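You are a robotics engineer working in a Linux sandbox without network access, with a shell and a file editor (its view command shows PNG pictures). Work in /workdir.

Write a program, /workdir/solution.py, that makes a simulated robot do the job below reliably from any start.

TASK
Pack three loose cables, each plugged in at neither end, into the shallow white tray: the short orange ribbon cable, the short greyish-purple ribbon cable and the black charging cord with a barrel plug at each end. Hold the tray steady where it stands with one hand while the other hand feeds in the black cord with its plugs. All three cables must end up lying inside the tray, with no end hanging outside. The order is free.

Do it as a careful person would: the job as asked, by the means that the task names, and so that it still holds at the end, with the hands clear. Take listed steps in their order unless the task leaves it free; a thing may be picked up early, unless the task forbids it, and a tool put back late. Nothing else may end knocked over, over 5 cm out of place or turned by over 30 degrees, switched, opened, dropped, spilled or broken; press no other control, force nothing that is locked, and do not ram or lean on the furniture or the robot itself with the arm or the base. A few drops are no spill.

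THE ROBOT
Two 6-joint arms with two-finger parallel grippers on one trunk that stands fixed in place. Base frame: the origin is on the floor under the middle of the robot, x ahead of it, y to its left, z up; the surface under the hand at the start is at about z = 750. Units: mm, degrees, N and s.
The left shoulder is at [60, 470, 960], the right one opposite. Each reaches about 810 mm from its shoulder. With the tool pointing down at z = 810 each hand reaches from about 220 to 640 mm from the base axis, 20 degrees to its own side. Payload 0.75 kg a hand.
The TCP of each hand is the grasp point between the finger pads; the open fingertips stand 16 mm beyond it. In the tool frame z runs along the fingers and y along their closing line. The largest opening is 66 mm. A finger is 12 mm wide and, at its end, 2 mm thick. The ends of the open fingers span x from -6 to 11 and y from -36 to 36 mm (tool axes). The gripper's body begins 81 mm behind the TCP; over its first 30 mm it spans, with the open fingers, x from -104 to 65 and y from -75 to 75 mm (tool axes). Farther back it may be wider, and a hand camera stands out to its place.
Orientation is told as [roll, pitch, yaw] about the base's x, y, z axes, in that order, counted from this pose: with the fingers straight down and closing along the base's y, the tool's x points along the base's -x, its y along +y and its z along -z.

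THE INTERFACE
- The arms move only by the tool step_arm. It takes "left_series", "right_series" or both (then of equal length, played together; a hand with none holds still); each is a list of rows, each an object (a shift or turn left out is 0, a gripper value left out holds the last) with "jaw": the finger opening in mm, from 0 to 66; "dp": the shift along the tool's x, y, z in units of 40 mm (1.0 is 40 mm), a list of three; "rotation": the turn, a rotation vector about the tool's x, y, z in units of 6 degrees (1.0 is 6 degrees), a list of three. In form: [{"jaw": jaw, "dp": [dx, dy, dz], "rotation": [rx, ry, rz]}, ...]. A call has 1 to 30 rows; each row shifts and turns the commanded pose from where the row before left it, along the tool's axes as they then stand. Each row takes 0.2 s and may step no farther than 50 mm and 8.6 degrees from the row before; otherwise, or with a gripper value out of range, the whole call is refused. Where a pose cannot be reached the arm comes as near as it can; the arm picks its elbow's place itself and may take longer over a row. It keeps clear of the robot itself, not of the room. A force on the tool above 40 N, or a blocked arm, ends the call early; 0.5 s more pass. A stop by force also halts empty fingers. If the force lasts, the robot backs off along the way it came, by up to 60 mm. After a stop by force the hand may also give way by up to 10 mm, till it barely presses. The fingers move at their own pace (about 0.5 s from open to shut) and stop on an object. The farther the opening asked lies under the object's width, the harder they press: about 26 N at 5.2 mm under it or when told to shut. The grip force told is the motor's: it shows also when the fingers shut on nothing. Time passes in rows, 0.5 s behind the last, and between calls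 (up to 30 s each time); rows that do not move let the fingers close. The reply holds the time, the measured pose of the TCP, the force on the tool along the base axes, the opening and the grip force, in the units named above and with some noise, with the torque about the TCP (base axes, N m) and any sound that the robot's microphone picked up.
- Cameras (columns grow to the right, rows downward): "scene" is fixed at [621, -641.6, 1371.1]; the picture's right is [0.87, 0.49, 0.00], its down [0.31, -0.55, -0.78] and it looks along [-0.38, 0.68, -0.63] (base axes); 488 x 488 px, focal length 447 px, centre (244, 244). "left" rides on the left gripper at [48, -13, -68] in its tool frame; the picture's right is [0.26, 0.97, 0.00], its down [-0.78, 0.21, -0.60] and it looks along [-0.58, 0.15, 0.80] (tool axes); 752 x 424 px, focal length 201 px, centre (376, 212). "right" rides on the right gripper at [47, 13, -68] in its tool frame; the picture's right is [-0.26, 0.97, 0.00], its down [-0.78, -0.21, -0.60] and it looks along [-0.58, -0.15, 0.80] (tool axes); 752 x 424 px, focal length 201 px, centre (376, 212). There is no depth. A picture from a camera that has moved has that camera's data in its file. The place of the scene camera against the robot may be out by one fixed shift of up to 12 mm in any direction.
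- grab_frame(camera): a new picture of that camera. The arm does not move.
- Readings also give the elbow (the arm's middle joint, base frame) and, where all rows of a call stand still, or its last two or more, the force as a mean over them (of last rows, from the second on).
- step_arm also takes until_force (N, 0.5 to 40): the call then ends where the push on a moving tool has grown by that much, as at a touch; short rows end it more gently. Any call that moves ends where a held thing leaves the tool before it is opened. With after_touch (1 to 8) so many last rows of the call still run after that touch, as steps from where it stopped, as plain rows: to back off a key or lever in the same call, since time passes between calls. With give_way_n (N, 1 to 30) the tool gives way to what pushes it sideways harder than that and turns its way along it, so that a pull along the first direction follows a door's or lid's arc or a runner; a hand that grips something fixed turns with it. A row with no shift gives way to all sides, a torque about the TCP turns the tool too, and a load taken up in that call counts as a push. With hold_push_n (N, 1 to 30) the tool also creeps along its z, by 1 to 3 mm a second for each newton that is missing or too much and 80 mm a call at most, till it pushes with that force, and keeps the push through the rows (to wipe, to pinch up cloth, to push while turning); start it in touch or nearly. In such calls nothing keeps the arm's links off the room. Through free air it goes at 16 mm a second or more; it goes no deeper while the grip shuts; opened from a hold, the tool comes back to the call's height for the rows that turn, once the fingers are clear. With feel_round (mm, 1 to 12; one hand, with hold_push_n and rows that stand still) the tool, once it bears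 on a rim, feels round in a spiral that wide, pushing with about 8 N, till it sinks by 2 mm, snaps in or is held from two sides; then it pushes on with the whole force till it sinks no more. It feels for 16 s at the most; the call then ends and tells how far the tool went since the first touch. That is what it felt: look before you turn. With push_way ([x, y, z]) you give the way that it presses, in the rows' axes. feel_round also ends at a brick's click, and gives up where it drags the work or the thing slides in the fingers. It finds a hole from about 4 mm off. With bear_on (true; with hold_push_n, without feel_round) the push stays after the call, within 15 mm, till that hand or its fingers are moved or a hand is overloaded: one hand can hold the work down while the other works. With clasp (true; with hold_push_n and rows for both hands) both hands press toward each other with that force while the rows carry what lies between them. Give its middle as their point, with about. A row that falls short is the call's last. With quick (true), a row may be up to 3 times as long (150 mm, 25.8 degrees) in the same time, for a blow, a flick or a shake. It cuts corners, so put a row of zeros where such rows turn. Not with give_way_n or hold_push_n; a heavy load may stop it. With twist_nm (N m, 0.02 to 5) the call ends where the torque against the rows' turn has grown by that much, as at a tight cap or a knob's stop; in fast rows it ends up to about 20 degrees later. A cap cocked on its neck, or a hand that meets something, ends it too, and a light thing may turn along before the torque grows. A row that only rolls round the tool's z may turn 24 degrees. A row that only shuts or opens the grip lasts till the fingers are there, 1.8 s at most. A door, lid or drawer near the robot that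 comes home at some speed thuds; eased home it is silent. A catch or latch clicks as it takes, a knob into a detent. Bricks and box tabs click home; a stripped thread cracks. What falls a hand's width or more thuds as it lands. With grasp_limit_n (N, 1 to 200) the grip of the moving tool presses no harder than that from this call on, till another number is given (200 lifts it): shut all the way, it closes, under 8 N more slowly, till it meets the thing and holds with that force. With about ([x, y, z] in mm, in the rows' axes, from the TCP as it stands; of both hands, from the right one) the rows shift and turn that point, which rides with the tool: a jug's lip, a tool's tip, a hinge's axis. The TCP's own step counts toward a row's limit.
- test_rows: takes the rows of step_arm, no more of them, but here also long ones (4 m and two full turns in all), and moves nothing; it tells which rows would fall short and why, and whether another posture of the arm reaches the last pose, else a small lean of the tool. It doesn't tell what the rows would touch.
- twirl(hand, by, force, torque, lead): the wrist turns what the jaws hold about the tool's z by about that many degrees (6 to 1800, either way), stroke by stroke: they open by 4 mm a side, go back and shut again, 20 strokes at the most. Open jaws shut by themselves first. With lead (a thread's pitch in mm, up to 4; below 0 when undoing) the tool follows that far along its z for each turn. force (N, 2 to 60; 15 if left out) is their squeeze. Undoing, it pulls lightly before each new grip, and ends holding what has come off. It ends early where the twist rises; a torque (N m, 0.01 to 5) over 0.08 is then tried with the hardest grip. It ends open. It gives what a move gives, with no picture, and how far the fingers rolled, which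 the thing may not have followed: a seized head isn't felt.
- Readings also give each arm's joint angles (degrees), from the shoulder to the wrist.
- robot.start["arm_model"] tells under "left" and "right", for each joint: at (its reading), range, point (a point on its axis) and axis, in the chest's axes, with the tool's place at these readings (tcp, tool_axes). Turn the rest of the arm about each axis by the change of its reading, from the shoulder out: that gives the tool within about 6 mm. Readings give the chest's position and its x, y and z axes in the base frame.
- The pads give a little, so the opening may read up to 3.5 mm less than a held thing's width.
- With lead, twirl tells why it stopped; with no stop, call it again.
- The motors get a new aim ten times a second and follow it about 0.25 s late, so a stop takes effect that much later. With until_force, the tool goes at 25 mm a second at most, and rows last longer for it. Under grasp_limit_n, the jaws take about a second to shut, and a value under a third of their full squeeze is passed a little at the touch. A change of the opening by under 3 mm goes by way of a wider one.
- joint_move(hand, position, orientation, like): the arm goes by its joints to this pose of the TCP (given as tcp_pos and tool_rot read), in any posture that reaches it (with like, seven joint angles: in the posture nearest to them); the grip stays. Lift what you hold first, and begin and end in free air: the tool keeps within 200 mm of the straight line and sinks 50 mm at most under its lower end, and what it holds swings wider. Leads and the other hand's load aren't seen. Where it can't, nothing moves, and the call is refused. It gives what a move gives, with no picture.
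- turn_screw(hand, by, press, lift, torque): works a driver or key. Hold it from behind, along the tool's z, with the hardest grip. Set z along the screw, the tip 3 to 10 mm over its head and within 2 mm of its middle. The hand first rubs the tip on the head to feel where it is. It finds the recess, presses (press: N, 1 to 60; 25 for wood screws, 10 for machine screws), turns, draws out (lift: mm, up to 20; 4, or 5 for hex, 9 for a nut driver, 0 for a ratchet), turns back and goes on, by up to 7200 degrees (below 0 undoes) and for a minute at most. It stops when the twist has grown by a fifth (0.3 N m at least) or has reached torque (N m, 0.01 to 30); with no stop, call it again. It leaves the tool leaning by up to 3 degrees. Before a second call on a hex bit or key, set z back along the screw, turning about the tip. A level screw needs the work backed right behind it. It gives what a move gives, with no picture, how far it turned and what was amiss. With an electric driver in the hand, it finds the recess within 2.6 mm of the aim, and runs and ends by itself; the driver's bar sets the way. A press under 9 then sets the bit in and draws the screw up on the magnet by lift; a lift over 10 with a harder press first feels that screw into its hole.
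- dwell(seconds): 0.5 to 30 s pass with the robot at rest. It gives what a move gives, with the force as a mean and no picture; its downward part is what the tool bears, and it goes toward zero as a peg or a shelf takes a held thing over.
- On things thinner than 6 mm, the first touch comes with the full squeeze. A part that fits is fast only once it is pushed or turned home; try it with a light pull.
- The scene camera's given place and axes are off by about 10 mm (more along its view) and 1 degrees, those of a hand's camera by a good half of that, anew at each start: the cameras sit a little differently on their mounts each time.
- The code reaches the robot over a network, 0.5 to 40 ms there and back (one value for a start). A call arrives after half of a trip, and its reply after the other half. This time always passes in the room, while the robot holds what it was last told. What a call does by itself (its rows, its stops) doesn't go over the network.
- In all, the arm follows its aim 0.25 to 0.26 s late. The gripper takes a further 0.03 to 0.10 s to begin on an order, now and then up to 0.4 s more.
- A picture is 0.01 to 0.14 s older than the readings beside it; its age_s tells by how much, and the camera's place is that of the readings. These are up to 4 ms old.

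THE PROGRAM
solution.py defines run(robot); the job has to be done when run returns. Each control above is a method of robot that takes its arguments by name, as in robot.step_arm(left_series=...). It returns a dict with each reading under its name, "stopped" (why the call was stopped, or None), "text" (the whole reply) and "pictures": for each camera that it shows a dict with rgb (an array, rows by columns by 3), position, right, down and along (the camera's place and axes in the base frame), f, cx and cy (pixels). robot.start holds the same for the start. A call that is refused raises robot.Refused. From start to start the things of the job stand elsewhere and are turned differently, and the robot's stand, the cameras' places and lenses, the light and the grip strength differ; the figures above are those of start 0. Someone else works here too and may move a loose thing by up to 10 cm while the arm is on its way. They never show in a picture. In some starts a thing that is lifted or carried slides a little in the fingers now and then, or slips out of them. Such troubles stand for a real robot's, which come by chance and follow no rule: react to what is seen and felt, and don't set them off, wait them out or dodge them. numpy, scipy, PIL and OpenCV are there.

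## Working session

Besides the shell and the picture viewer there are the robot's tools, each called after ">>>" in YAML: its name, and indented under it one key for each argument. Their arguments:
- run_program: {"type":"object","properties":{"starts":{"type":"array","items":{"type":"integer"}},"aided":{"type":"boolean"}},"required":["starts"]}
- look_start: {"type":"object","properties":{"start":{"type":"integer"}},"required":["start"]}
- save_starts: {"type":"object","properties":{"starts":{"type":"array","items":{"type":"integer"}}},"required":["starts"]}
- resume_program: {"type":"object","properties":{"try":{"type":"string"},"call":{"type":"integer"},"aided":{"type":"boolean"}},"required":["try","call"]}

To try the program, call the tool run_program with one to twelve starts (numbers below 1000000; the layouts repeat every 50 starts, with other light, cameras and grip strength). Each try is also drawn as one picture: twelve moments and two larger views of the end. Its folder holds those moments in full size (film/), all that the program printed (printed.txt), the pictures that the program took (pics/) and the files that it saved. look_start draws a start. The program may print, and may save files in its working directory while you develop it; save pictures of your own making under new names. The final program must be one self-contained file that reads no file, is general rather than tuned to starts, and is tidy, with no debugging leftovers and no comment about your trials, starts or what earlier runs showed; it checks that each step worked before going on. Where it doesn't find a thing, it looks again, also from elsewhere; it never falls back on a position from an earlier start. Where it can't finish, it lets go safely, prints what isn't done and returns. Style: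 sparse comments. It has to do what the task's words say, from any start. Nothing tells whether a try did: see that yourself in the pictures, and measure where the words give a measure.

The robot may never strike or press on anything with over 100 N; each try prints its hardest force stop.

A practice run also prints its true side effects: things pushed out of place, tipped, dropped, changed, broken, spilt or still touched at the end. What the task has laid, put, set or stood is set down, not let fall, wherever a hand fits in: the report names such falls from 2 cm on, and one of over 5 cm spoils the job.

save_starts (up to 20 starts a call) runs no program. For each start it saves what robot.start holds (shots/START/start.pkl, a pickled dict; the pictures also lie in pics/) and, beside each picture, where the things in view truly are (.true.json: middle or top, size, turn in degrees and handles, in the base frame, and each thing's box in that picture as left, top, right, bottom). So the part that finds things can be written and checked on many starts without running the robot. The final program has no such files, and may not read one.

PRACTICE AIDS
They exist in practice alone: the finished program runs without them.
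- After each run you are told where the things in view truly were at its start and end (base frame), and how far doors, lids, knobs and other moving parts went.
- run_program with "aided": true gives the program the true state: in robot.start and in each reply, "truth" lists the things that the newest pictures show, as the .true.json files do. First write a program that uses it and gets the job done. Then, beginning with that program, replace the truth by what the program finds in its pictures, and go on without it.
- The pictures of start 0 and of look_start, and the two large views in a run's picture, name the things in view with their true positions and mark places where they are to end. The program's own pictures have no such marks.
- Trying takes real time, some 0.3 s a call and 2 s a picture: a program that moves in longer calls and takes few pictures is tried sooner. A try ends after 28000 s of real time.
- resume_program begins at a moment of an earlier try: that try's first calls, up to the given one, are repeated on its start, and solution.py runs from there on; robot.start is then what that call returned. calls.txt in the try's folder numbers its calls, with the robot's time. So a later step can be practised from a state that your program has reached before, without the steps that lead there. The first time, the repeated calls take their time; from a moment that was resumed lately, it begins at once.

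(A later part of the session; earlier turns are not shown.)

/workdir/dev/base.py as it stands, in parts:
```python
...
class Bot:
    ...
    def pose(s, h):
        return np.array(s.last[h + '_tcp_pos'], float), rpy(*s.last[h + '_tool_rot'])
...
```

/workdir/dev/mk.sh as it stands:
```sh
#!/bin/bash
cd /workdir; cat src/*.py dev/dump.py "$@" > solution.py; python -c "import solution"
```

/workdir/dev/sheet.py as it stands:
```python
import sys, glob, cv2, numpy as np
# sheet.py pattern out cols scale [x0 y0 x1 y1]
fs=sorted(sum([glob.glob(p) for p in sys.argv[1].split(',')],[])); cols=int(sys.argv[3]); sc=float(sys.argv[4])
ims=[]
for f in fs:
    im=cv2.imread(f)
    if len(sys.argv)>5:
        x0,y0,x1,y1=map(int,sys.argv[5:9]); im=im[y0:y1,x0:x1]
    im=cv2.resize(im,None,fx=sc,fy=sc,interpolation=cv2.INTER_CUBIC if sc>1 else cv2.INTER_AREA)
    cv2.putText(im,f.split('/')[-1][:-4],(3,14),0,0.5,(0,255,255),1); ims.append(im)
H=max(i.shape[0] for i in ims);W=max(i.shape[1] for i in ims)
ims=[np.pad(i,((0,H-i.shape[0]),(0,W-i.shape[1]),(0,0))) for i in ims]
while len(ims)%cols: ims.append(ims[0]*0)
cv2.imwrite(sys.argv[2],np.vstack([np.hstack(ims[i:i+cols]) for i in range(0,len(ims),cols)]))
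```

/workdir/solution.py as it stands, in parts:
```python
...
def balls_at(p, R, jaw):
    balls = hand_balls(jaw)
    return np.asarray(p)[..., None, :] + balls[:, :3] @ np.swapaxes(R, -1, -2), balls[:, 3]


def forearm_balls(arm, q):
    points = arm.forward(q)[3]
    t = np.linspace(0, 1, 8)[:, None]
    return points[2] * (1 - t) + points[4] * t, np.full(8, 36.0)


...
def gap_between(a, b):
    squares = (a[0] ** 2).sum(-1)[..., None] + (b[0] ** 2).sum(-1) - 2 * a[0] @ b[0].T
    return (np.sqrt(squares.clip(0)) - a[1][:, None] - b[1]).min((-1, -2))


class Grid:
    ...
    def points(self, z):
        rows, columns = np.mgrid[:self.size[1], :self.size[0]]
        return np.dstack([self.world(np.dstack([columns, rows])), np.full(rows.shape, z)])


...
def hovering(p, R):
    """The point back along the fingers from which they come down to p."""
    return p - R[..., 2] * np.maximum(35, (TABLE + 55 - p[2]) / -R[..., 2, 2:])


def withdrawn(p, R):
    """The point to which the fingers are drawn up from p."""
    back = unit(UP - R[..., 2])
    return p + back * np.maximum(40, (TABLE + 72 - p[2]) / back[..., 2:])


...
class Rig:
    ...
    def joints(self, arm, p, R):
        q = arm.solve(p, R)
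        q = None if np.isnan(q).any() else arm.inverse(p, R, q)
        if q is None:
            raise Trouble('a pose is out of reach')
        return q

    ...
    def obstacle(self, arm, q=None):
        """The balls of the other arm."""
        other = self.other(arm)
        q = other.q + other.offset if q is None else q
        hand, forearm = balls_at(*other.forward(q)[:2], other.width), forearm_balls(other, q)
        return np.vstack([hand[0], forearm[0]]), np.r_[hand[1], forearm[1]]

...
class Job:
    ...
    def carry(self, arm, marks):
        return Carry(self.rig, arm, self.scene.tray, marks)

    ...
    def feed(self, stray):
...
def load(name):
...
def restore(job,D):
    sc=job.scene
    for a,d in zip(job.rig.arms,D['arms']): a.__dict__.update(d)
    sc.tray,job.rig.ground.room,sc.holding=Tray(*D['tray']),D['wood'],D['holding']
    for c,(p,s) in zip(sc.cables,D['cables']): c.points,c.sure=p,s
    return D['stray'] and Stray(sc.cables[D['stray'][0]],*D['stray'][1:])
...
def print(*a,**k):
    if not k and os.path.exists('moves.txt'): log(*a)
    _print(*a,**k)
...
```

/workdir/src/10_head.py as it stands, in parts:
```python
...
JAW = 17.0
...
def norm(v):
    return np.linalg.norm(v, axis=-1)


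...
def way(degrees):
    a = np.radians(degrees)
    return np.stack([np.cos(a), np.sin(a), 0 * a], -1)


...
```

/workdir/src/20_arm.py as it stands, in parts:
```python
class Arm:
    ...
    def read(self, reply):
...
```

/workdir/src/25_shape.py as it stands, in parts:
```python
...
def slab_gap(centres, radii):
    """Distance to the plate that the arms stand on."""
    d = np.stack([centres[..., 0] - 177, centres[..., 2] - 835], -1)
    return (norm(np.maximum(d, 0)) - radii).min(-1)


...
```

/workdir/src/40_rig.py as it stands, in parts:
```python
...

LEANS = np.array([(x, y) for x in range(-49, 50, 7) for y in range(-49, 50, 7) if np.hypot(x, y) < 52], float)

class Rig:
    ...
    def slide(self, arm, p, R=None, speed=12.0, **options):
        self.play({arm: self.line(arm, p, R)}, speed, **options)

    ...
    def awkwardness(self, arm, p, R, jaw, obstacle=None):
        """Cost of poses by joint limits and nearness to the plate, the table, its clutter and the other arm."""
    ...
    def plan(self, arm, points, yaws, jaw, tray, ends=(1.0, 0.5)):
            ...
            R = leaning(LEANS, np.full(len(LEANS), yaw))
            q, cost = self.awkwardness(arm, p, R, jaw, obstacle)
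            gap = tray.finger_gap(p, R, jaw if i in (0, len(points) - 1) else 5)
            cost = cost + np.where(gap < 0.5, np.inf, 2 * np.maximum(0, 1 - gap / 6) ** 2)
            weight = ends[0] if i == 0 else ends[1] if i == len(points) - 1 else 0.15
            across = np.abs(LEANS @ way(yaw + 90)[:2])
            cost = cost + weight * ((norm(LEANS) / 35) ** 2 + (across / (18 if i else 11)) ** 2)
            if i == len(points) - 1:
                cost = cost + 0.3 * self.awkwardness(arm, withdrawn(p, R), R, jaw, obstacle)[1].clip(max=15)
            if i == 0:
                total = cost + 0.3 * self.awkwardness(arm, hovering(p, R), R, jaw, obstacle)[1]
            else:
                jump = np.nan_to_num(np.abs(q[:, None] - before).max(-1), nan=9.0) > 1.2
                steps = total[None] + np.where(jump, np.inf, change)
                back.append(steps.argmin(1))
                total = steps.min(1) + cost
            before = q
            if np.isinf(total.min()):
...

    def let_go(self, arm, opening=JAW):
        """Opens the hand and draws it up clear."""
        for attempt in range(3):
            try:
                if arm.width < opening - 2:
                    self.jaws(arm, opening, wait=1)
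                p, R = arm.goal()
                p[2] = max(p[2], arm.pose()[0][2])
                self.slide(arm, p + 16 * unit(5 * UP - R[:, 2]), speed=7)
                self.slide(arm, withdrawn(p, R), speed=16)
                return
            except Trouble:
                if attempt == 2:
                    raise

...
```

```bash
cd /workdir; cat dev/dump.py; grep -n -E "^(22[0-9]|23[0-9]|24[0-2]) " runs/028_start55/moves.txt | cut -c1-260; python3 dev/sheet.py 'runs/028_start50/m10.png,runs/028_start51/m13.png,runs/028_start52/m17.png,runs/028_start54/m16.png,runs/028_start55/m12.png,runs/028_start56/m10.png' v/s.png 2 0.6
```

```text
import pickle, time, re
CAP=1900
np.set_printoptions(precision=1, suppress=True, linewidth=200)
def dump(name, rig, views, **extra):
    out=[]
    for v in views:
        d={k:x for k,x in v.__dict__.items() if k in ('K','q','jaw','other_q','other_jaw','on_tool')}
        d['rgb']=v.rgb.astype(np.uint8); d['hand']=v.arm.hand; out.append(d)
    st=dict(rig.robot.start); st['pictures']={c:{k:x for k,x in p.items() if k!='rgb'} for c,p in st['pictures'].items()}
    pickle.dump(dict(start=st,views=out,cal=[(a.offset,a.mount) for a in rig.arms],**extra),open(name,'wb'))
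def load(name):
    D=pickle.load(open(name,'rb'))
    class R: start=D['start']
    rig=Rig(R)
    for a,(o,m) in zip(rig.arms,D['cal']): a.offset,a.mount=o,m
    V=[]
    for d in D['views']:
        v=View.__new__(View); v.__dict__.update(d); v.rgb=v.rgb.astype(np.float32)
        v.arm=rig.left if d['hand']=='left' else rig.right; v.other=rig.other(v.arm)
        v.place(v.arm.offset,v.arm.mount); v.mask_arms(); V.append(v)
    if 'cal/' not in name: align(V)
    return rig,V,D
import os
def quick_start(robot):
    n=int(os.getcwd().split('start')[-1].split('_')[0]); f=f'/workdir/cal/{n}.pkl'
    rig=Rig(robot)
    if not os.path.exists(f): dump(f,rig,survey(rig))
    r2,V,D=load(f)
    for a,(o,m) in zip(rig.arms,D['cal']): a.offset,a.mount=o,m
    return n,rig,V[:16]
def mosaic(V,g,z=753):
    st=0;W=0
    for v in V:
        f=np.dstack([v.flatten(v.masked(v.rgb[...,k]),g,z) for k in range(3)])
        d=g.points(z)-v.eye; w=((-d[...,2]/norm(d))**6/norm(d)**2*np.isfinite(f[...,0]))**3
        st=st+np.nan_to_num(f)*w[...,None];W=W+w
    return np.ascontiguousarray((st/(W[...,None]+1e-40))[:,:,::-1].astype(np.uint8))
COUNT=[0]
def show(V,c,r,paths=(),tray=None,text='',marks=None,z=756):
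    g=Grid(np.array(c[:2])-r,np.array(c[:2])+r,r/200); im=mosaic(V,g,z)
    def px(p): x,y=g.cells(p); return int(round(399-y)),int(round(399-x))
    im=np.ascontiguousarray(im[:400,:400].transpose(1,0,2)[::-1,::-1])
    if tray is not None:
        for p in tray.sides(-2.5,750): cv2.circle(im,px(p),0,(255,0,255),-1)
    for P,col in zip(paths,((0,255,0),(255,255,0),(0,0,255))):
        if P is None: continue
        for p in P[::2]: cv2.circle(im,px(p),1,col,-1)
        for p in P[::10]: cv2.putText(im,'%d'%(p[2]-750),(px(p)[0]+5,px(p)[1]),0,0.4,(0,255,255),1)
    if marks is not None:
        for p,h in zip(*marks): cv2.arrowedLine(im,px(p),px(p+8*way(h)),(255,0,0),1,tipLength=0.3)
    cv2.putText(im,text,(3,392),0,0.45,(255,255,255),1)
    cv2.imwrite('m%02d.png'%COUNT[0],im); COUNT[0]+=1
_send=Rig.send
def _logged(self,rows,**o):
    ok=False
    try:
        _send(self,rows,**o); ok=True
    finally:
      with open('moves.txt','a') as f:
        for a in rows:
            p=a.pose()[0]; g=a.goal()[0]
            print(LAST.get('calls'),a.hand[0],len(rows[a]),'goal',g,'err',p-g,'F',a.force,'w',a.width,o or '','' if ok else 'STOP',file=f)
Rig.send=_logged
LAST={'calls':0,'clock':0}
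class Counted:
    def __init__(s,r): s.r=r; s.start=r.start; s.Refused=r.Refused
    def __getattr__(s,k):
        def f(**a):
            LAST['calls']+=1; r=getattr(s.r,k)(**a); LAST['clock']=r.get('clock',LAST['clock'])
            odd=[l for l in r.get('text','').split('\n') if l.strip() and not re.match(r'(clock|left_|right_|chest|sound|\w+ joints allow)',l)]
            odd=[l for l in odd if not l.startswith("stops so far")]
            if odd and k!='grab_frame' and not r.get('stopped'): log('TEXT',' | '.join(odd)[:300])
            if re.search(r'sound[^\n]*(thud|click|crack)',r.get('text','')): log('SOUND',re.search(r'sound[^\n]*',r['text']).group(0)[:200])
            if LAST['clock']>CAP and not LAST.get('capped'): LAST['capped']=1; log('CAP'); raise RuntimeError('dev cap')
            if 'truth' in r: LAST['truth']=r['truth']
            return r
        return f
import glob
def stage(job,name,stray=None):
    sc=job.scene
    st=dict(job.rig.robot.start); st['pictures']={c:{k:x for k,x in p.items() if k!='rgb'} for c,p in st['pictures'].items()}
    D=dict(start=st,arms=[a.__dict__ for a in job.rig.arms],tray=(*sc.tray.centre[:2],sc.tray.yaw),wood=job.rig.ground.room,holding=sc.holding,
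        cables=[(c.points,c.sure) for c in sc.cables],clock=LAST['clock'],calls=LAST['calls'],name=name,
        stray=stray and (sc.cables.index(stray.cable),)+tuple(stray[1:]))
    pickle.dump(D,open('stage_%d_%s.pkl'%(LAST['calls'],name),'wb'))
def restore(job,D):
    sc=job.scene
    for a,d in zip(job.rig.arms,D['arms']): a.__dict__.update(d)
    sc.tray,job.rig.ground.room,sc.holding=Tray(*D['tray']),D['wood'],D['holding']
    for c,(p,s) in zip(sc.cables,D['cables']): c.points,c.sure=p,s
    return D['stray'] and Stray(sc.cables[D['stray'][0]],*D['stray'][1:])
def hooks():
    _field=Scene.field
    def field(self,cable,views,region,*a,**k):
        LAST['V'],LAST['region']=views,region
        return _field(self,cable,views,region,*a,**k)
    Scene.field=field
    def pic(sc,P,text,close=False):
        R=LAST['region']; c=(R.min(0)+R.max(0))/2; r=(R.max(0)-R.min(0))[:2].max()/2+30
        if close and (P is None or norm(P-sc.tray.centre).max()<125): c,r=sc.tray.centre,125
        if len(LAST['V'])<16: dump('v%02d.pkl'%COUNT[0],sc.rig,LAST['V'],c=at_height(c,750),r=r,region=R,tray=(*sc.tray.centre[:2],sc.tray.yaw))
        show(LAST['V'],c,r,[P],sc.tray,'%d '%LAST['calls']+text)
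    _trace=Scene.trace
    def trace(self,cable,views,region,step=1.5,share=1.0,level=0.25):
        P,w=_trace(self,cable,views,region,step,share,level)
        if not w: log('m%02d'%COUNT[0],'NOT WHOLE',cable.name[4:10],None if P is None else len(P)*4)
        if (step<2 and views is not LAST['job'].views) or not w: pic(self,P,'%s %s %s'%(cable.name[4:10],None if P is None else len(P)*4,w))
        return P,w
    Scene.trace=trace
    _next=Job.next_stray
    def nxt(self,*a):
        s=_next(self,*a)
        t='no stray' if s is None else '%s %d..%d/%d out%.0f h%.0f'%(s.cable.name[4:10],s.first,s.last,len(s.points),self.scene.tray.outside(s.run).max(),s.run[:,2].max()-750)
        log('m%02d'%COUNT[0],t,'tray',self.scene.tray.centre[:2],'%.0f'%self.scene.tray.yaw); pic(self.scene,None if s is None else s.points,t,True); return s
    Job.next_stray=nxt
    _grasp=Job.grasp
    def grasp(self,carry,cable,*a):
        if carry is not None: log(LAST['step'],cable.name[4:10],carry.arm.hand[0],'cost %.1f'%carry.cost,carry.points[0],carry.points[-1][:2],'yaw %.0f %+.0f'%(carry.yaws[0],carry.yaws[-1]-carry.yaws[0]),carry.leans[0],carry.leans[-1])
        _grasp(self,carry,cable,*a); log('   w',carry.arm.width,'z %.1f'%(carry.arm.pose()[0][2]-carry.pose(0)[0][2]))
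    Job.grasp=grasp
    def wrapped(name):
        f=getattr(Job,name)
        def g(self,*a):
            LAST['step']=name
            if name in ('feed','hold','fetch','stow','untangle'): stage(self,name,a[0] if name=='feed' else None)
            r=f(self,*a)
            if name=='hold': log('hold',self.right.pose()[0],'w',self.right.width,'lean %.0f'%np.degrees(np.arccos(-self.right.pose()[1][2,2])))
            return r
        setattr(Job,name,g)
    for name in ('feed','hold','fetch','stow','untangle','wind_in','tuck_in','lay_over','wipe_off','hand_over'): wrapped(name)
_print=print
def log(*a):
    with open('log.txt','a') as f: _print(LAST['calls'],'%.0fs'%LAST['clock'],*a,file=f)
def print(*a,**k):
    if not k and os.path.exists('moves.txt'): log(*a)
    _print(*a,**k)
_survey=survey; _run=run; _Job=Job
def run(robot):
    global survey, Job
    hooks(); robot=Counted(robot); n=int(os.getcwd().split('start')[-1].split('_')[0]); clock=robot.start.get('clock',0)
    if clock>1:
        for f in sorted(glob.glob('/workdir/runs/*_start%d/stage_*.pkl'%n)+glob.glob('/workdir/runs/*_start%d_*/stage_*.pkl'%n))[::-1]:
            D=pickle.load(open(f,'rb'))
            if abs(D['clock']-clock)<0.35: break
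        else: raise RuntimeError('no stage at %s'%clock)
        now=robot.start; robot.start=D['start']; job=Job(robot); stray=restore(job,D); LAST['calls']=D['calls']
        for a in job.rig.arms: a.read(now)
        survey=lambda rig: None; job.scene.take_stock=lambda V: None; LAST['job']=job
        if D['name']=='feed':
            job.feed_cord(stray); job.unhold(); job.next_stray(); print([c.name for c in job.missing()]); job.rig.park(job.left); return
    else:
        job=Job(robot); LAST['job']=job; f=f'/workdir/cal/{n}.pkl'
        def survey(rig):
            if not os.path.exists(f):
                V=_survey(rig); dump(f,rig,V); return V
            r2,V,D=load(f)
            for a,(o,m) in zip(rig.arms,D['cal']): a.offset,a.mount=o,m
            return V[-16:]
    Job=lambda robot: job
    _run(robot)
    if ARCHES: arches(LAST['job'])
ARCHES=0
CAP=2600
def arches(job):
    sc=job.scene
    for k in range(ARCHES):
        log('--- ARCH',k)
        try:
            job.missing(); P,S=sc.cord.points,sc.cord.sure
            job.hold_tray(ring(sc.tray.centre,10)); job.flattened=0
            H,C=pinch_spots(P,S,np.zeros((0,3)))
            opts=[(C[i]+abs(i-len(P)*(0.4,0.6)[k%2])/12,i) for i in range(4,len(P)-4)]
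            def make(i):
                p=job.level_under(P[i]); c=(p+at_height(sc.tray.centre,p[2]))/2; sp=(110,-110)[k%2]
                return job.carry(job.left,[(p,H[i]),(at_height(c,800),H[i]),(at_height(c,800),H[i]+sp),(at_height(c,782),H[i]+sp)])
            LAST['step']='arch'; job.attempt(job.move,easiest(opts,make,tries=20),sc.cord,P)
            s=job.next_stray()
            if s: job.attempt(job.feed_cord,s)
        except Trouble as t: log('trouble',t)
    job.unhold(); job.next_stray(); job.rig.park(job.right); job.rig.park(job.left)
154:221 l 23 goal [258.8 266.4 805. ] err [ 1.8 -0.3  1. ] F [-8.4  6.5  3.2] w 16.8  
155:223 l 6 goal [248.6 266.4 763.8] err [ 1.8 -0.6  2.6] F [ 2.7 -1.4  5.7] w 16.8  
156:224 l 2 goal [248.6 266.4 763.8] err [-0.5  0.8 -0.6] F [0.1 1.2 3.3] w 16.8  
157:225 l 5 goal [245.8 266.4 752.7] err [-0.1  0.7  0.5] F [ 3.9 -0.6 12.5] w 16.7  
158:226 l 3 goal [245.8 266.4 750.2] err [0.3 0.7 2.8] F [ 3.5  0.2 20.1] w 16.2  
159:227 l 1 goal [246.1 267.2 753. ] err [-0.1  0.1  0. ] F [ 2.9 -1.4 10.3] w 16.3  
160:228 l 2 goal [246.1 267.2 753. ] err [-0.2  0.4 -0.2] F [-0.3  0.7  6.2] w 5.1 {'grasp_limit_n': 15} 
161:231 l 73 goal [332.3 175.3 768.5] err [1.6 0.8 1.3] F [15.2 -9.4 -7.1] w 5.6  
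162:232 l 2 goal [332.3 175.3 768.5] err [1.6 0.8 2.1] F [13.8 -7.9 -6.6] w 17.6  
163:233 l 5 goal [333.9 175.7 786.5] err [2.  1.8 0.7] F [-1.7 -0.1 -8.4] w 17.6  
164:234 l 5 goal [348.5 178.6 822. ] err [ -6.3   4.8 -14. ] F [ -5.1  -2.1 -21.7] w 17.6  
165:235 l 2 goal [342.2 183.4 808. ] err [1.4 0.1 1.7] F [  2.2  -7.  -20.3] w 0.0 {'grasp_limit_n': 15} 
166:236 r 2 goal [387.5 106.2 763.1] err [11.1  6.6 18.5] F [-2.2 -7.   2.3] w 17.2  
167:237 r 7 goal [386.5 105.  797.5] err [ 1.1 -1.9 -3.3] F [ 6.7 13.5 -8.8] w 17.2  
168:238 r 4 goal [379.3  96.5 822. ] err [ 0.7  0.6 -0.6] F [10.8 20.5 -6.4] w 17.2  
169:239 r 15 goal [ 340. -280.  930.] err [-2.5  2.  -1.1] F [11.2  8.2 -1.4] w 17.2  
170:240 l 7 goal [335.8 163.7 874.1] err [ 5.  -0.4 14.8] F [14.5 -8.9 -1.2] w 0.0  
171:242 l 15 goal [265.2 130.5 870.9] err [2.9 0.  1.7] F [ 1.1 -1.9  4. ] w 0.0  
```

View /workdir/v/s.png

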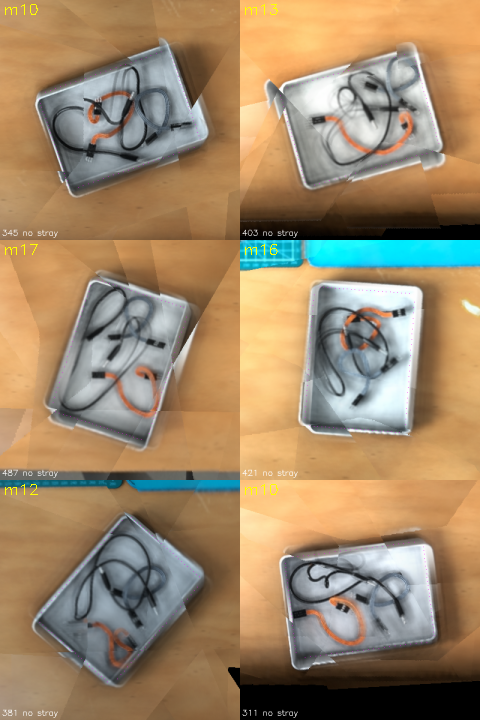

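```bash
cd /workdir; cat dev/t_plan.py | head -40; cat dev/base.py; cat > dev/t_wd.py <<'E'
import sys; sys.path.insert(0,'/workdir')
from solution import *
import solution as S
D=pickle.load(open(sys.argv[1],'rb'))
class R: start=D['start']
job=S._Job(R); stray=restore(job,D)
def mv(carry,cable,points,press=False):
    print('cost',carry.cost,carry.points[0],carry.points[-1],carry.yaws[0],carry.yaws[-1]-carry.yaws[0],carry.leans[0],carry.leans[-1])
    ob=job.rig.obstacle(carry.arm)
    print('gaps',np.array([gap_between(balls_at(*carry.pose(i),17),ob) for i in range(len(carry.points))]))
    p,Rr=carry.pose(-1); w=withdrawn(p,Rr)
    print('withdraw',np.array([gap_between(balls_at(p+t*(w-p),Rr,17),ob) for t in np.linspace(0,1,7)]))
    print('forearm',np.array([gap_between(forearm_balls(carry.arm,job.rig.joints(carry.arm,p+t*(w-p),Rr)),ob) for t in np.linspace(0,1,7)]))
job.move=mv
t=time.time(); job.feed(stray); print(time.time()-t, job.right.pose())
E
sh dev/mk.sh; cd /tmp; python3 /workdir/dev/t_wd.py /workdir/runs/028_start55/stage_220_feed.pkl
```

```text
exec(open("solution.py").read())
import sys
os.chdir('v/t')
for n in sys.argv[1:]:
    rig,V,D=load(f'/workdir/cal/{n}.pkl')
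    job=Job(rig.robot); job.rig=job.scene.rig=rig; job.left,job.right=rig.arms
    sc=job.scene; sc.find=lambda c,p: print('need look',c.name,None if p is None else len(p)*4)
    t=time.time(); sc.take_stock(V[:16]); print(n,sc.tray.centre,[None if c.points is None else len(c.points)*4 for c in sc.cables],time.time()-t, sc.cord.points is not None and sc.orange.points is not None and job.is_tangled(sc.orange))
import time, pickle, os
import numpy as np, cv2
from scipy.spatial.transform import Rotation as Rot
R0 = np.diag([-1.0, 1.0, -1.0])
def rpy(r, p, y): return Rot.from_euler('xyz', [r, p, y], degrees=True).as_matrix() @ R0
def to_rpy(R): return Rot.from_matrix(R @ R0).as_euler('xyz', degrees=True)
np.set_printoptions(precision=1, suppress=True, linewidth=200)
class Bot:
    def __init__(s, robot):
        s.r = robot; s.last = robot.start
        s.cmd = {h: s.pose(h) for h in ('left', 'right')}
        s.log = []
    def pose(s, h):
        return np.array(s.last[h + '_tcp_pos'], float), rpy(*s.last[h + '_tool_rot'])
    def rows(s, h, way, speed=40., jaw=None, wait=0):
        p, R = s.cmd[h]; out = []
        for q, Q in way:
            q = np.array(q, float)
            rv = Rot.from_matrix(R.T @ Q).as_rotvec()
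            n = int(max(1, np.ceil(np.linalg.norm(q - p) / speed), np.ceil(np.degrees(np.linalg.norm(rv)) / 8)))
            d = (q - p) / n; dR = Rot.from_rotvec(rv / n).as_matrix()
            for i in range(n):
                out.append({'dp': list(R.T @ d / 40), 'rotation': list(np.degrees(rv / n) / 6)})
                R = R @ dR
            p = q
        out += [{'dp': [0, 0, 0]} for _ in range(wait)]
        if jaw is not None: out[0]['jaw'] = jaw
        s.cmd[h] = (p, R)
        return out
    def go(s, h, way, speed=40., jaw=None, wait=0, tag='', **kw):
        rows = s.rows(h, way, speed, jaw, wait)
        for i in range(0, len(rows), 30):
            t = time.time()
            s.last = s.r.step_arm(**{h + '_series': rows[i:i + 30]}, **kw)
            s.show(h, tag + ' %.1fs' % (time.time() - t))
            if s.last['stopped']:
                s.cmd[h] = s.pose(h); break
        return s.last
    def show(s, h, tag=''):
        L = s.last
        print(tag, 't', L['clock'], h, 'cmd', s.cmd[h][0], to_rpy(s.cmd[h][1]), 'is', L[h + '_tcp_pos'], L[h + '_tool_rot'], 'F', L[h + '_force'], 'w', L[h + '_gripper_width'], L[h + '_grip_force'], L['stopped'], list(L.get('pictures', {})))
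    def pic(s, cam):
        L = s.r.grab_frame(camera=cam)
        s.log.append(L)
        return L
    def save(s):
        pickle.dump(s.log, open('log.pkl', 'wb'))
cost 43.09423576971415 [245.2 266.4 750. ] [332.3 175.3 764. ] 97.86380302451228 -280.14769661007654 [14.  0.] [35.  7.]
gaps [76.3 76.  80.8 88.6 69.9 65.4 62.9 57.1 46.  36.8 29.9 26.7 26.1 21.9 17.3 18.3 17.3 14.  11.3 10.6  8.8  8.6 11.5 17.7 24.4 27.9 34.7 28.7 32.5 35.4 23.2 22.9 17.4 16.2  7.1  5.2]
withdraw [  5.2  -2.6  -9.8 -16.1 -20.8 -23.4 -23.2]
forearm [53.3 58.  63.2 68.8 74.8 81.2 87.8]
2.7295186519622803 (array([389.9, 108.5, 763.1]), array([[-0.5, -0.8,  0.4],
       [-0.6,  0.6,  0.4],
       [-0.6, -0. , -0.8]]))
```

```bash
cd /workdir; cat > dev/t_wd.py <<'E'
import sys; sys.path.insert(0,'/workdir')
from solution import *
import solution as S
for f in sys.argv[1:]:
    D=pickle.load(open(f,'rb'))
    class R: start=D['start']
    job=S._Job(R)
    try: stray=restore(job,D)
    except Exception as e: continue
    def mv(carry,cable,points,press=False):
        if carry is None: print(f[14:],'NONE'); return
        ob=job.rig.obstacle(carry.arm)
        g=min(gap_between(balls_at(*carry.pose(i),17),ob) for i in range(len(carry.points)))
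        p,Rr=carry.pose(-1); w=withdrawn(p,Rr)
        wd=np.array([gap_between(balls_at(p+t*(w-p),Rr,17),ob) for t in np.linspace(0,1,4)])
        p,Rr=carry.pose(0); w=hovering(p,Rr)
        hv=min([gap_between(balls_at(p+t*(w-p),Rr,17),ob) for t in np.linspace(0,1,4)])
        print(f[14:],'cost %.1f'%carry.cost,'n',len(carry.points),'spin %.0f'%(carry.yaws[-1]-carry.yaws[0]),carry.leans[-1],'gap %.0f hov %.0f'%(g,hv),wd)
    job.move=mv
    try: job.feed(stray)
    except Exception as e: print(f[14:],'ERR',e)
E
cd /tmp; python3 /workdir/dev/t_wd.py /workdir/runs/02[5-8]*/stage_*_feed.pkl > /tmp/wd_old.txt; wc -l /tmp/wd_old.txt; cat /tmp/wd_old.txt
```

```text
98 /tmp/wd_old.txt
025_start53/stage_197_feed.pkl cost 6.0 n 37 spin -301 [-7.  0.] gap 22 hov 163 [35.6 35.2 29.6 28.9]
025_start53/stage_236_feed.pkl cost 1.1 n 26 spin 206 [-7. 21.] gap 42 hov 246 [50.9 47.2 47.6 51.9]
025_start53/stage_265_feed.pkl cost 0.6 n 16 spin -170 [-7.  7.] gap 28 hov 118 [31.9 31.  30.4 34.1]
025_start53/stage_295_feed.pkl cost 1.4 n 8 spin 0 [ 0. 14.] gap 30 hov 33 [41.6 34.8 32.4 34.8]
025_start53/stage_320_feed.pkl cost 1.2 n 8 spin 0 [ 0. -7.] gap 28 hov 46 [34.3 30.6 25.1 24. ]
025_start57/stage_250_feed.pkl cost 24.0 n 36 spin 325 [-7. 28.] gap 13 hov 46 [39.6 48.3 59.6 66. ]
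025_start57/stage_289_feed.pkl cost 3.9 n 30 spin 258 [ 7. 21.] gap 18 hov 228 [17.6 24.2 21.8 22.6]
025_start57/stage_331_feed.pkl cost 7.3 n 16 spin 141 [ 7. 21.] gap 17 hov 17 [24.7 31.6 31.  33.1]
025_start57/stage_394_feed.pkl cost 3.1 n 7 spin 0 [0. 7.] gap 15 hov 15 [34.  35.9 31.4 30.3]
025_start57/stage_420_feed.pkl cost 0.2 n 2 spin 0 [0. 0.] gap 37 hov 35 [49.5 49.8 45.1 44.1]
025_start61/stage_260_feed.pkl cost 6.3 n 37 spin -319 [-7.  7.] gap 26 hov 153 [46.2 39.1 36.1 37.8]
025_start61/stage_296_feed.pkl cost 4.6 n 30 spin -260 [ 0. 28.] gap 18 hov 277 [17.9 16.9 20.1 27.7]
025_start61/stage_325_feed.pkl cost 1.6 n 16 spin -170 [-14.   7.] gap 25 hov 82 [24.6 31.4 30.9 34.8]
025_start61/stage_352_feed.pkl cost 2.1 n 3 spin 0 [-21.  14.] gap 20 hov 20 [24.9 26.6 27.3 33.2]
025_start70/stage_387_feed.pkl cost 5.3 n 26 spin 213 [ 0. 21.] gap 20 hov 88 [45.2 39.8 38.7 42.1]
025_start70/stage_425_feed.pkl cost 19.6 n 16 spin -170 [-7.  7.] gap 8 hov 14 [27.1 28.  33.2 36.8]
025_start70/stage_457_feed.pkl cost 19.5 n 16 spin -170 [-7. 14.] gap 9 hov 13 [27.9 30.6 33.  37. ]
025_start70/stage_524_feed.pkl cost 5.6 n 15 spin -170 [0. 7.] gap 24 hov 24 [30.8 29.9 33.3 40.5]
025_start70/stage_545_feed.pkl cost 6.7 n 15 spin -170 [0. 7.] gap 25 hov 26 [33.6 32.8 36.2 43.2]
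025_start70/stage_600_feed.pkl cost 7.3 n 15 spin -170 [ 0. 14.] gap 18 hov 18 [31.8 46.7 57.8 64.5]
025_start70/stage_620_feed.pkl NONE
025_start70/stage_673_feed.pkl cost 13.5 n 15 spin -170 [ 0. 14.] gap 7 hov 8 [27.4 29.4 35.4 44.6]
025_start70/stage_694_feed.pkl cost 20.9 n 15 spin 170 [7. 7.] gap 7 hov 15 [61.9 55.8 53.3 54.5]
025_start70/stage_749_feed.pkl cost 12.8 n 15 spin -170 [ 0. 14.] gap 9 hov 10 [29.7 31.6 37.3 46.4]
025_start70/stage_770_feed.pkl cost 13.0 n 15 spin -170 [ 0. 14.] gap 8 hov 9 [28.4 30.3 36.1 45.3]
025_start70/stage_822_feed.pkl cost 12.8 n 15 spin -170 [ 0. 14.] gap 8 hov 10 [31.4 33.3 39.1 48.1]
025_start76/stage_166_feed.pkl cost 12.5 n 39 spin 282 [ 7. 42.] gap 25 hov 159 [62.5 72.1 84.7 99.4]
025_start76/stage_204_feed.pkl cost 1.4 n 22 spin -166 [ 0. 28.] gap 34 hov 214 [34.3 41.3 51.1 63.1]
025_start76/stage_232_feed.pkl cost 1.5 n 8 spin 0 [0. 0.] gap 38 hov 87 [48.6 40.7 36.4 36. ]
025_start76/stage_258_feed.pkl cost 0.0 n 2 spin 0 [0. 0.] gap 47 hov 48 [47.4 39.4 35.  34.6]
025_start84/stage_172_feed.pkl cost 6.4 n 36 spin -325 [0. 7.] gap 24 hov 154 [40.3 35.1 33.9 36.9]
025_start84/stage_212_feed.pkl cost 0.3 n 28 spin 178 [0. 7.] gap 30 hov 257 [40.4 31.6 27.1 27.7]
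025_start84/stage_239_feed.pkl cost 1.8 n 17 spin 196 [ 7. 14.] gap 28 hov 134 [34.4 36.1 34.3 37.3]
025_start84/stage_270_feed.pkl cost 7.6 n 29 spin 268 [-7.  7.] gap 27 hov 108 [34.2 29.6 29.3 33.3]
025_start84/stage_299_feed.pkl cost 2.0 n 15 spin 170 [0. 7.] gap 26 hov 70 [31.8 25.6 23.9 26.8]
026_start11/stage_221_feed.pkl cost 5.0 n 26 spin 212 [ 0. 21.] gap 22 hov 92 [46.4 41.2 40.3 43.8]
026_start11/stage_258_feed.pkl cost 12.8 n 15 spin -170 [-7. 21.] gap 10 hov 10 [33.4 39.7 49.1 60.7]
026_start11/stage_294_feed.pkl cost 15.2 n 15 spin -170 [-28.   7.] gap 7 hov 10 [79.6 89.4 92.2 96.6]
026_start11/stage_321_feed.pkl cost 2.2 n 8 spin 0 [-14.   7.] gap 28 hov 30 [27.7 31.9 39.8 50.5]
026_start11/stage_347_feed.pkl cost 0.0 n 6 spin 0 [0. 0.] gap 40 hov 63 [42.7 42.4 39.1 39.7]
026_start53/stage_223_feed.pkl cost 6.0 n 39 spin 235 [ 0. 21.] gap 25 hov 128 [46.9 41.4 40.2 43.5]
026_start53/stage_262_feed.pkl cost 9.0 n 16 spin -170 [-14.  14.] gap 15 hov 16 [29.9 33.7 41.2 51.6]
026_start53/stage_292_feed.pkl cost 2.9 n 7 spin 0 [-7. 14.] gap 17 hov 17 [46.4 42.8 41.4 44.3]
026_start53/stage_321_feed.pkl cost 0.7 n 6 spin 0 [-7.  7.] gap 28 hov 58 [37.5 31.9 30.4 33.2]
026_start53/stage_350_feed.pkl cost 1.4 n 4 spin 0 [-14.  21.] gap 26 hov 27 [26.5 30.6 31.1 36.4]
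026_start53/stage_385_feed.pkl cost 0.5 n 2 spin 0 [-7. 14.] gap 25 hov 23 [31.  23.7 21.5 25. ]
026_start76/stage_106_feed.pkl cost 6.6 n 28 spin 0 [7. 7.] gap 22 hov 134 [40.8 34.1 28.2 27.2]
026_start76/stage_147_feed.pkl NONE
026_start76/stage_167_feed.pkl NONE
026_start76/stage_196_feed.pkl cost 5.0 n 28 spin 0 [7. 7.] gap 24 hov 100 [50.2 42.1 37.1 36.6]
026_start76/stage_212_feed.pkl cost 3.5 n 2 spin 0 [-7.  7.] gap 15 hov 18 [14.6 12.   6.9  9. ]
026_start76/stage_286_feed.pkl NONE
026_start76/stage_306_feed.pkl cost 10.1 n 15 spin -170 [7. 7.] gap 8 hov 17 [41.3 40.8 44.1 50.9]
026_start76/stage_346_feed.pkl cost 5.2 n 28 spin 0 [7. 7.] gap 21 hov 96 [45.2 35.8 28.6 26.3]
026_start76/stage_406_feed.pkl cost 14.4 n 15 spin -170 [ 7. -7.] gap 10 hov 10 [69.2 67.7 60.6 56.7]
026_start76/stage_464_feed.pkl cost 16.3 n 17 spin 120 [35. 28.] gap 10 hov 18 [23.9 35.4 35.1 35.3]
026_start76/stage_491_feed.pkl cost 14.6 n 16 spin 120 [28. 35.] gap 12 hov 19 [21.9 33.4 33.4 33.5]
026_start76/stage_530_feed.pkl cost 3.7 n 27 spin 0 [ 7. 21.] gap 22 hov 77 [21.9 26.3 22.6 24.5]
026_start76/stage_559_feed.pkl NONE
027_start11/stage_142_feed.pkl cost 5.0 n 26 spin 215 [ 0. 21.] gap 22 hov 95 [48.1 42.7 41.6 44.9]
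027_start11/stage_294_feed.pkl cost 1.5 n 18 spin 22 [ 0. 14.] gap 31 hov 136 [40.4 33.8 31.8 34.6]
027_start11/stage_321_feed.pkl cost 0.8 n 8 spin 0 [ 0. 14.] gap 43 hov 90 [49.1 46.9 44.5 46.3]
027_start11/stage_348_feed.pkl cost 3.3 n 8 spin 0 [-14.   7.] gap 29 hov 36 [33.4 37.4 44.9 55.1]
027_start11/stage_377_feed.pkl cost 1.5 n 9 spin 0 [0. 0.] gap 44 hov 101 [47.4 46.4 43.  43.3]
027_start11/stage_407_feed.pkl cost 0.1 n 4 spin 0 [0. 7.] gap 31 hov 45 [30.8 32.1 27.3 27.5]
027_start57/stage_236_feed.pkl cost 5.5 n 27 spin -184 [ 7. 35.] gap 21 hov 118 [23.1 30.6 41.5 54.4]
027_start57/stage_382_feed.pkl cost 4.6 n 18 spin -49 [ 7. 28.] gap 21 hov 35 [20.7 25.2 33.7 45.2]
027_start57/stage_410_feed.pkl cost 2.3 n 9 spin 0 [ 7. 14.] gap 25 hov 25 [56.7 58.6 57.  59.1]
027_start70/stage_290_feed.pkl cost 5.2 n 27 spin 193 [-7. 21.] gap 21 hov 86 [53.6 49.6 49.5 53.4]
027_start70/stage_443_feed.pkl cost 4.9 n 30 spin -325 [-28.  14.] gap 27 hov 131 [73.8 80.6 87.3 93.1]
027_start70/stage_472_feed.pkl cost 3.0 n 6 spin 0 [ 7. 21.] gap 21 hov 21 [37.8 35.  32.5 34.2]
027_start70/stage_501_feed.pkl cost 0.3 n 2 spin 0 [ 0. 14.] gap 33 hov 33 [44.6 39.3 37.7 40. ]
027_start76/stage_113_feed.pkl cost 7.6 n 28 spin 0 [7. 7.] gap 20 hov 130 [38.8 31.4 25.5 24.5]
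027_start76/stage_280_feed.pkl cost 3.8 n 18 spin 91 [28. 35.] gap 22 hov 32 [21.7 33.6 34.3 34. ]
027_start76/stage_308_feed.pkl cost 8.2 n 9 spin 0 [21. 42.] gap 10 hov 33 [13.8 12.  14.1 13.3]
028_start50/stage_198_feed.pkl cost 9.4 n 36 spin -325 [-14.   7.] gap 18 hov 134 [44.3 37.5 35.  37.1]
028_start50/stage_236_feed.pkl cost 0.6 n 28 spin 177 [ 0. 14.] gap 29 hov 232 [45.1 36.7 32.4 32.8]
028_start50/stage_263_feed.pkl cost 0.9 n 16 spin -170 [-14.   0.] gap 26 hov 110 [38.3 32.4 30.6 33.2]
028_start50/stage_291_feed.pkl cost 0.3 n 2 spin 0 [-14.   0.] gap 29 hov 31 [28.7 32.  27.9 28.8]
028_start51/stage_290_feed.pkl cost 10.3 n 36 spin 325 [-7. 28.] gap 25 hov 88 [61.5 69.5 79.8 90.7]
028_start51/stage_327_feed.pkl cost 0.9 n 30 spin 263 [7. 7.] gap 29 hov 246 [30.2 36.  29.2 27.3]
028_start51/stage_357_feed.pkl cost 1.9 n 8 spin 0 [14.  7.] gap 52 hov 96 [59.  56.4 53.3 53.6]
028_start52/stage_290_feed.pkl cost 29.0 n 38 spin 270 [-14.  35.] gap 14 hov 95 [14.5  7.2  6.4 12.2]
028_start52/stage_326_feed.pkl cost 2.0 n 18 spin 104 [28.  0.] gap 26 hov 77 [34.9 30.1 30.2 35.4]
028_start52/stage_355_feed.pkl cost 3.3 n 9 spin 0 [42.  0.] gap 25 hov 35 [25.5 35.1 41.5 45. ]
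028_start52/stage_411_feed.pkl cost 0.1 n 8 spin 0 [0. 0.] gap 33 hov 80 [33.4 43.7 47.5 48. ]
028_start52/stage_439_feed.pkl cost 4.6 n 7 spin 0 [-7.  7.] gap 23 hov 63 [33.1 27.1 25.4 28.1]
028_start54/stage_250_feed.pkl cost 12.2 n 36 spin -280 [-21.   7.] gap 16 hov 97 [36.  29.  26.8 29.9]
028_start54/stage_286_feed.pkl cost 5.9 n 26 spin -209 [ 7. 42.] gap 16 hov 246 [17.1 22.5 22.8 27.8]
028_start54/stage_318_feed.pkl cost 1.2 n 8 spin 0 [-14.   7.] gap 26 hov 54 [26.1 36.3 43.  44.6]
028_start54/stage_373_feed.pkl cost 4.1 n 7 spin 0 [-14.  14.] gap 27 hov 62 [26.6 31.2 39.4 50.4]
028_start55/stage_220_feed.pkl cost 43.1 n 36 spin -280 [35.  7.] gap 5 hov 75 [  5.2  -9.8 -20.8 -23.2]
028_start55/stage_276_feed.pkl cost 3.4 n 30 spin -256 [14. 28.] gap 20 hov 265 [20.4 27.7 36.2 37. ]
028_start55/stage_304_feed.pkl cost 0.6 n 9 spin 0 [ 0. 14.] gap 28 hov 63 [28.5 39.7 53.1 58.6]
028_start55/stage_333_feed.pkl cost 4.2 n 7 spin 0 [7. 7.] gap 28 hov 60 [28.2 33.1 42.2 54.4]
028_start56/stage_201_feed.pkl cost 31.8 n 24 spin -130 [35. 35.] gap 8 hov 62 [17.7 17.7 16.4 19.1]
028_start56/stage_236_feed.pkl cost 3.7 n 30 spin -250 [35. 28.] gap 21 hov 265 [26.9 27.8 27.1 30.5]
028_start56/stage_265_feed.pkl cost 3.3 n 15 spin -170 [21. 35.] gap 25 hov 70 [28.8 36.  35.2 36.8]
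```

```bash
cd /workdir; cat dev/ed.py; python3 - <<'E'
import sys; sys.path.insert(0,'dev')
s=open('src/40_rig.py').read()
a="""                cost = cost + 0.3 * self.awkwardness(arm, withdrawn(p, R), R, jaw, obstacle)[1].clip(max=15)
"""
b=a+"""                cost[gap_along(p, withdrawn(p, R), R, obstacle) < 8] = np.inf
"""
assert a in s; s=s.replace(a,b)
a="""LEANS = np.array("""
b='''def gap_along(p, end, R, obstacle):
    """The least distance to an obstacle of a hand that goes from p to an end."""
    return np.min([gap_between(balls_at(p + t * (end - p), R, JAW), obstacle) for t in (0.33, 0.67, 1)], 0)


LEANS = np.array('''
s=s.replace(a,b,1)
a='''    def let_go(self, arm, opening=JAW):'''
b='''    def way_out(self, arm, p, R):
        """The point to draw the fingers up to, bearing away from the other arm where that is near."""
        shifts = np.vstack([r * way(np.arange(0, 360, 45)) for r in (0, 15, 30, 50)])
        ends = withdrawn(p, R) + shifts
        gaps = np.minimum(gap_along(p, ends, R, self.obstacle(arm)), slab_gap(*balls_at(ends, R, JAW)))
        return ends[np.argmax(gaps.clip(max=5) - norm(shifts) / 10)]

'''+a
s=s.replace(a,b,1)
a="self.slide(arm, withdrawn(p, R), speed=16)"
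assert a in s
s=s.replace(a,"self.slide(arm, self.way_out(arm, p, R), speed=16)")
open('src/40_rig.py','w').write(s)
E
sh dev/mk.sh; cd /tmp; python3 /workdir/dev/t_wd.py /workdir/runs/028*/stage_*_feed.pkl > /tmp/wd_new.txt; grep ^028 /tmp/wd_old.txt | diff - /tmp/wd_new.txt
```

```text
def sub(f,a,b):
    s=open(f).read(); assert s.count(a)==1,(f,a,s.count(a)); open(f,'w').write(s.replace(a,b))
def between(f,a,b,new):
    s=open(f).read(); i=s.index(a); j=s.index(b,i) if b else len(s); open(f,'w').write(s[:i]+new+s[j:])
8c8
< 028_start52/stage_290_feed.pkl cost 29.0 n 38 spin 270 [-14.  35.] gap 14 hov 95 [14.5  7.2  6.4 12.2]
---
> 028_start52/stage_290_feed.pkl cost 41.7 n 38 spin -325 [ 28. -21.] gap 9 hov 95 [ 9.3 15.6 25.9 37.3]
17c17
< 028_start55/stage_220_feed.pkl cost 43.1 n 36 spin -280 [35.  7.] gap 5 hov 75 [  5.2  -9.8 -20.8 -23.2]
---
> 028_start55/stage_220_feed.pkl cost 39.7 n 36 spin 325 [-7. 42.] gap 9 hov 28 [46.8 46.8 50.2 53.5]
```

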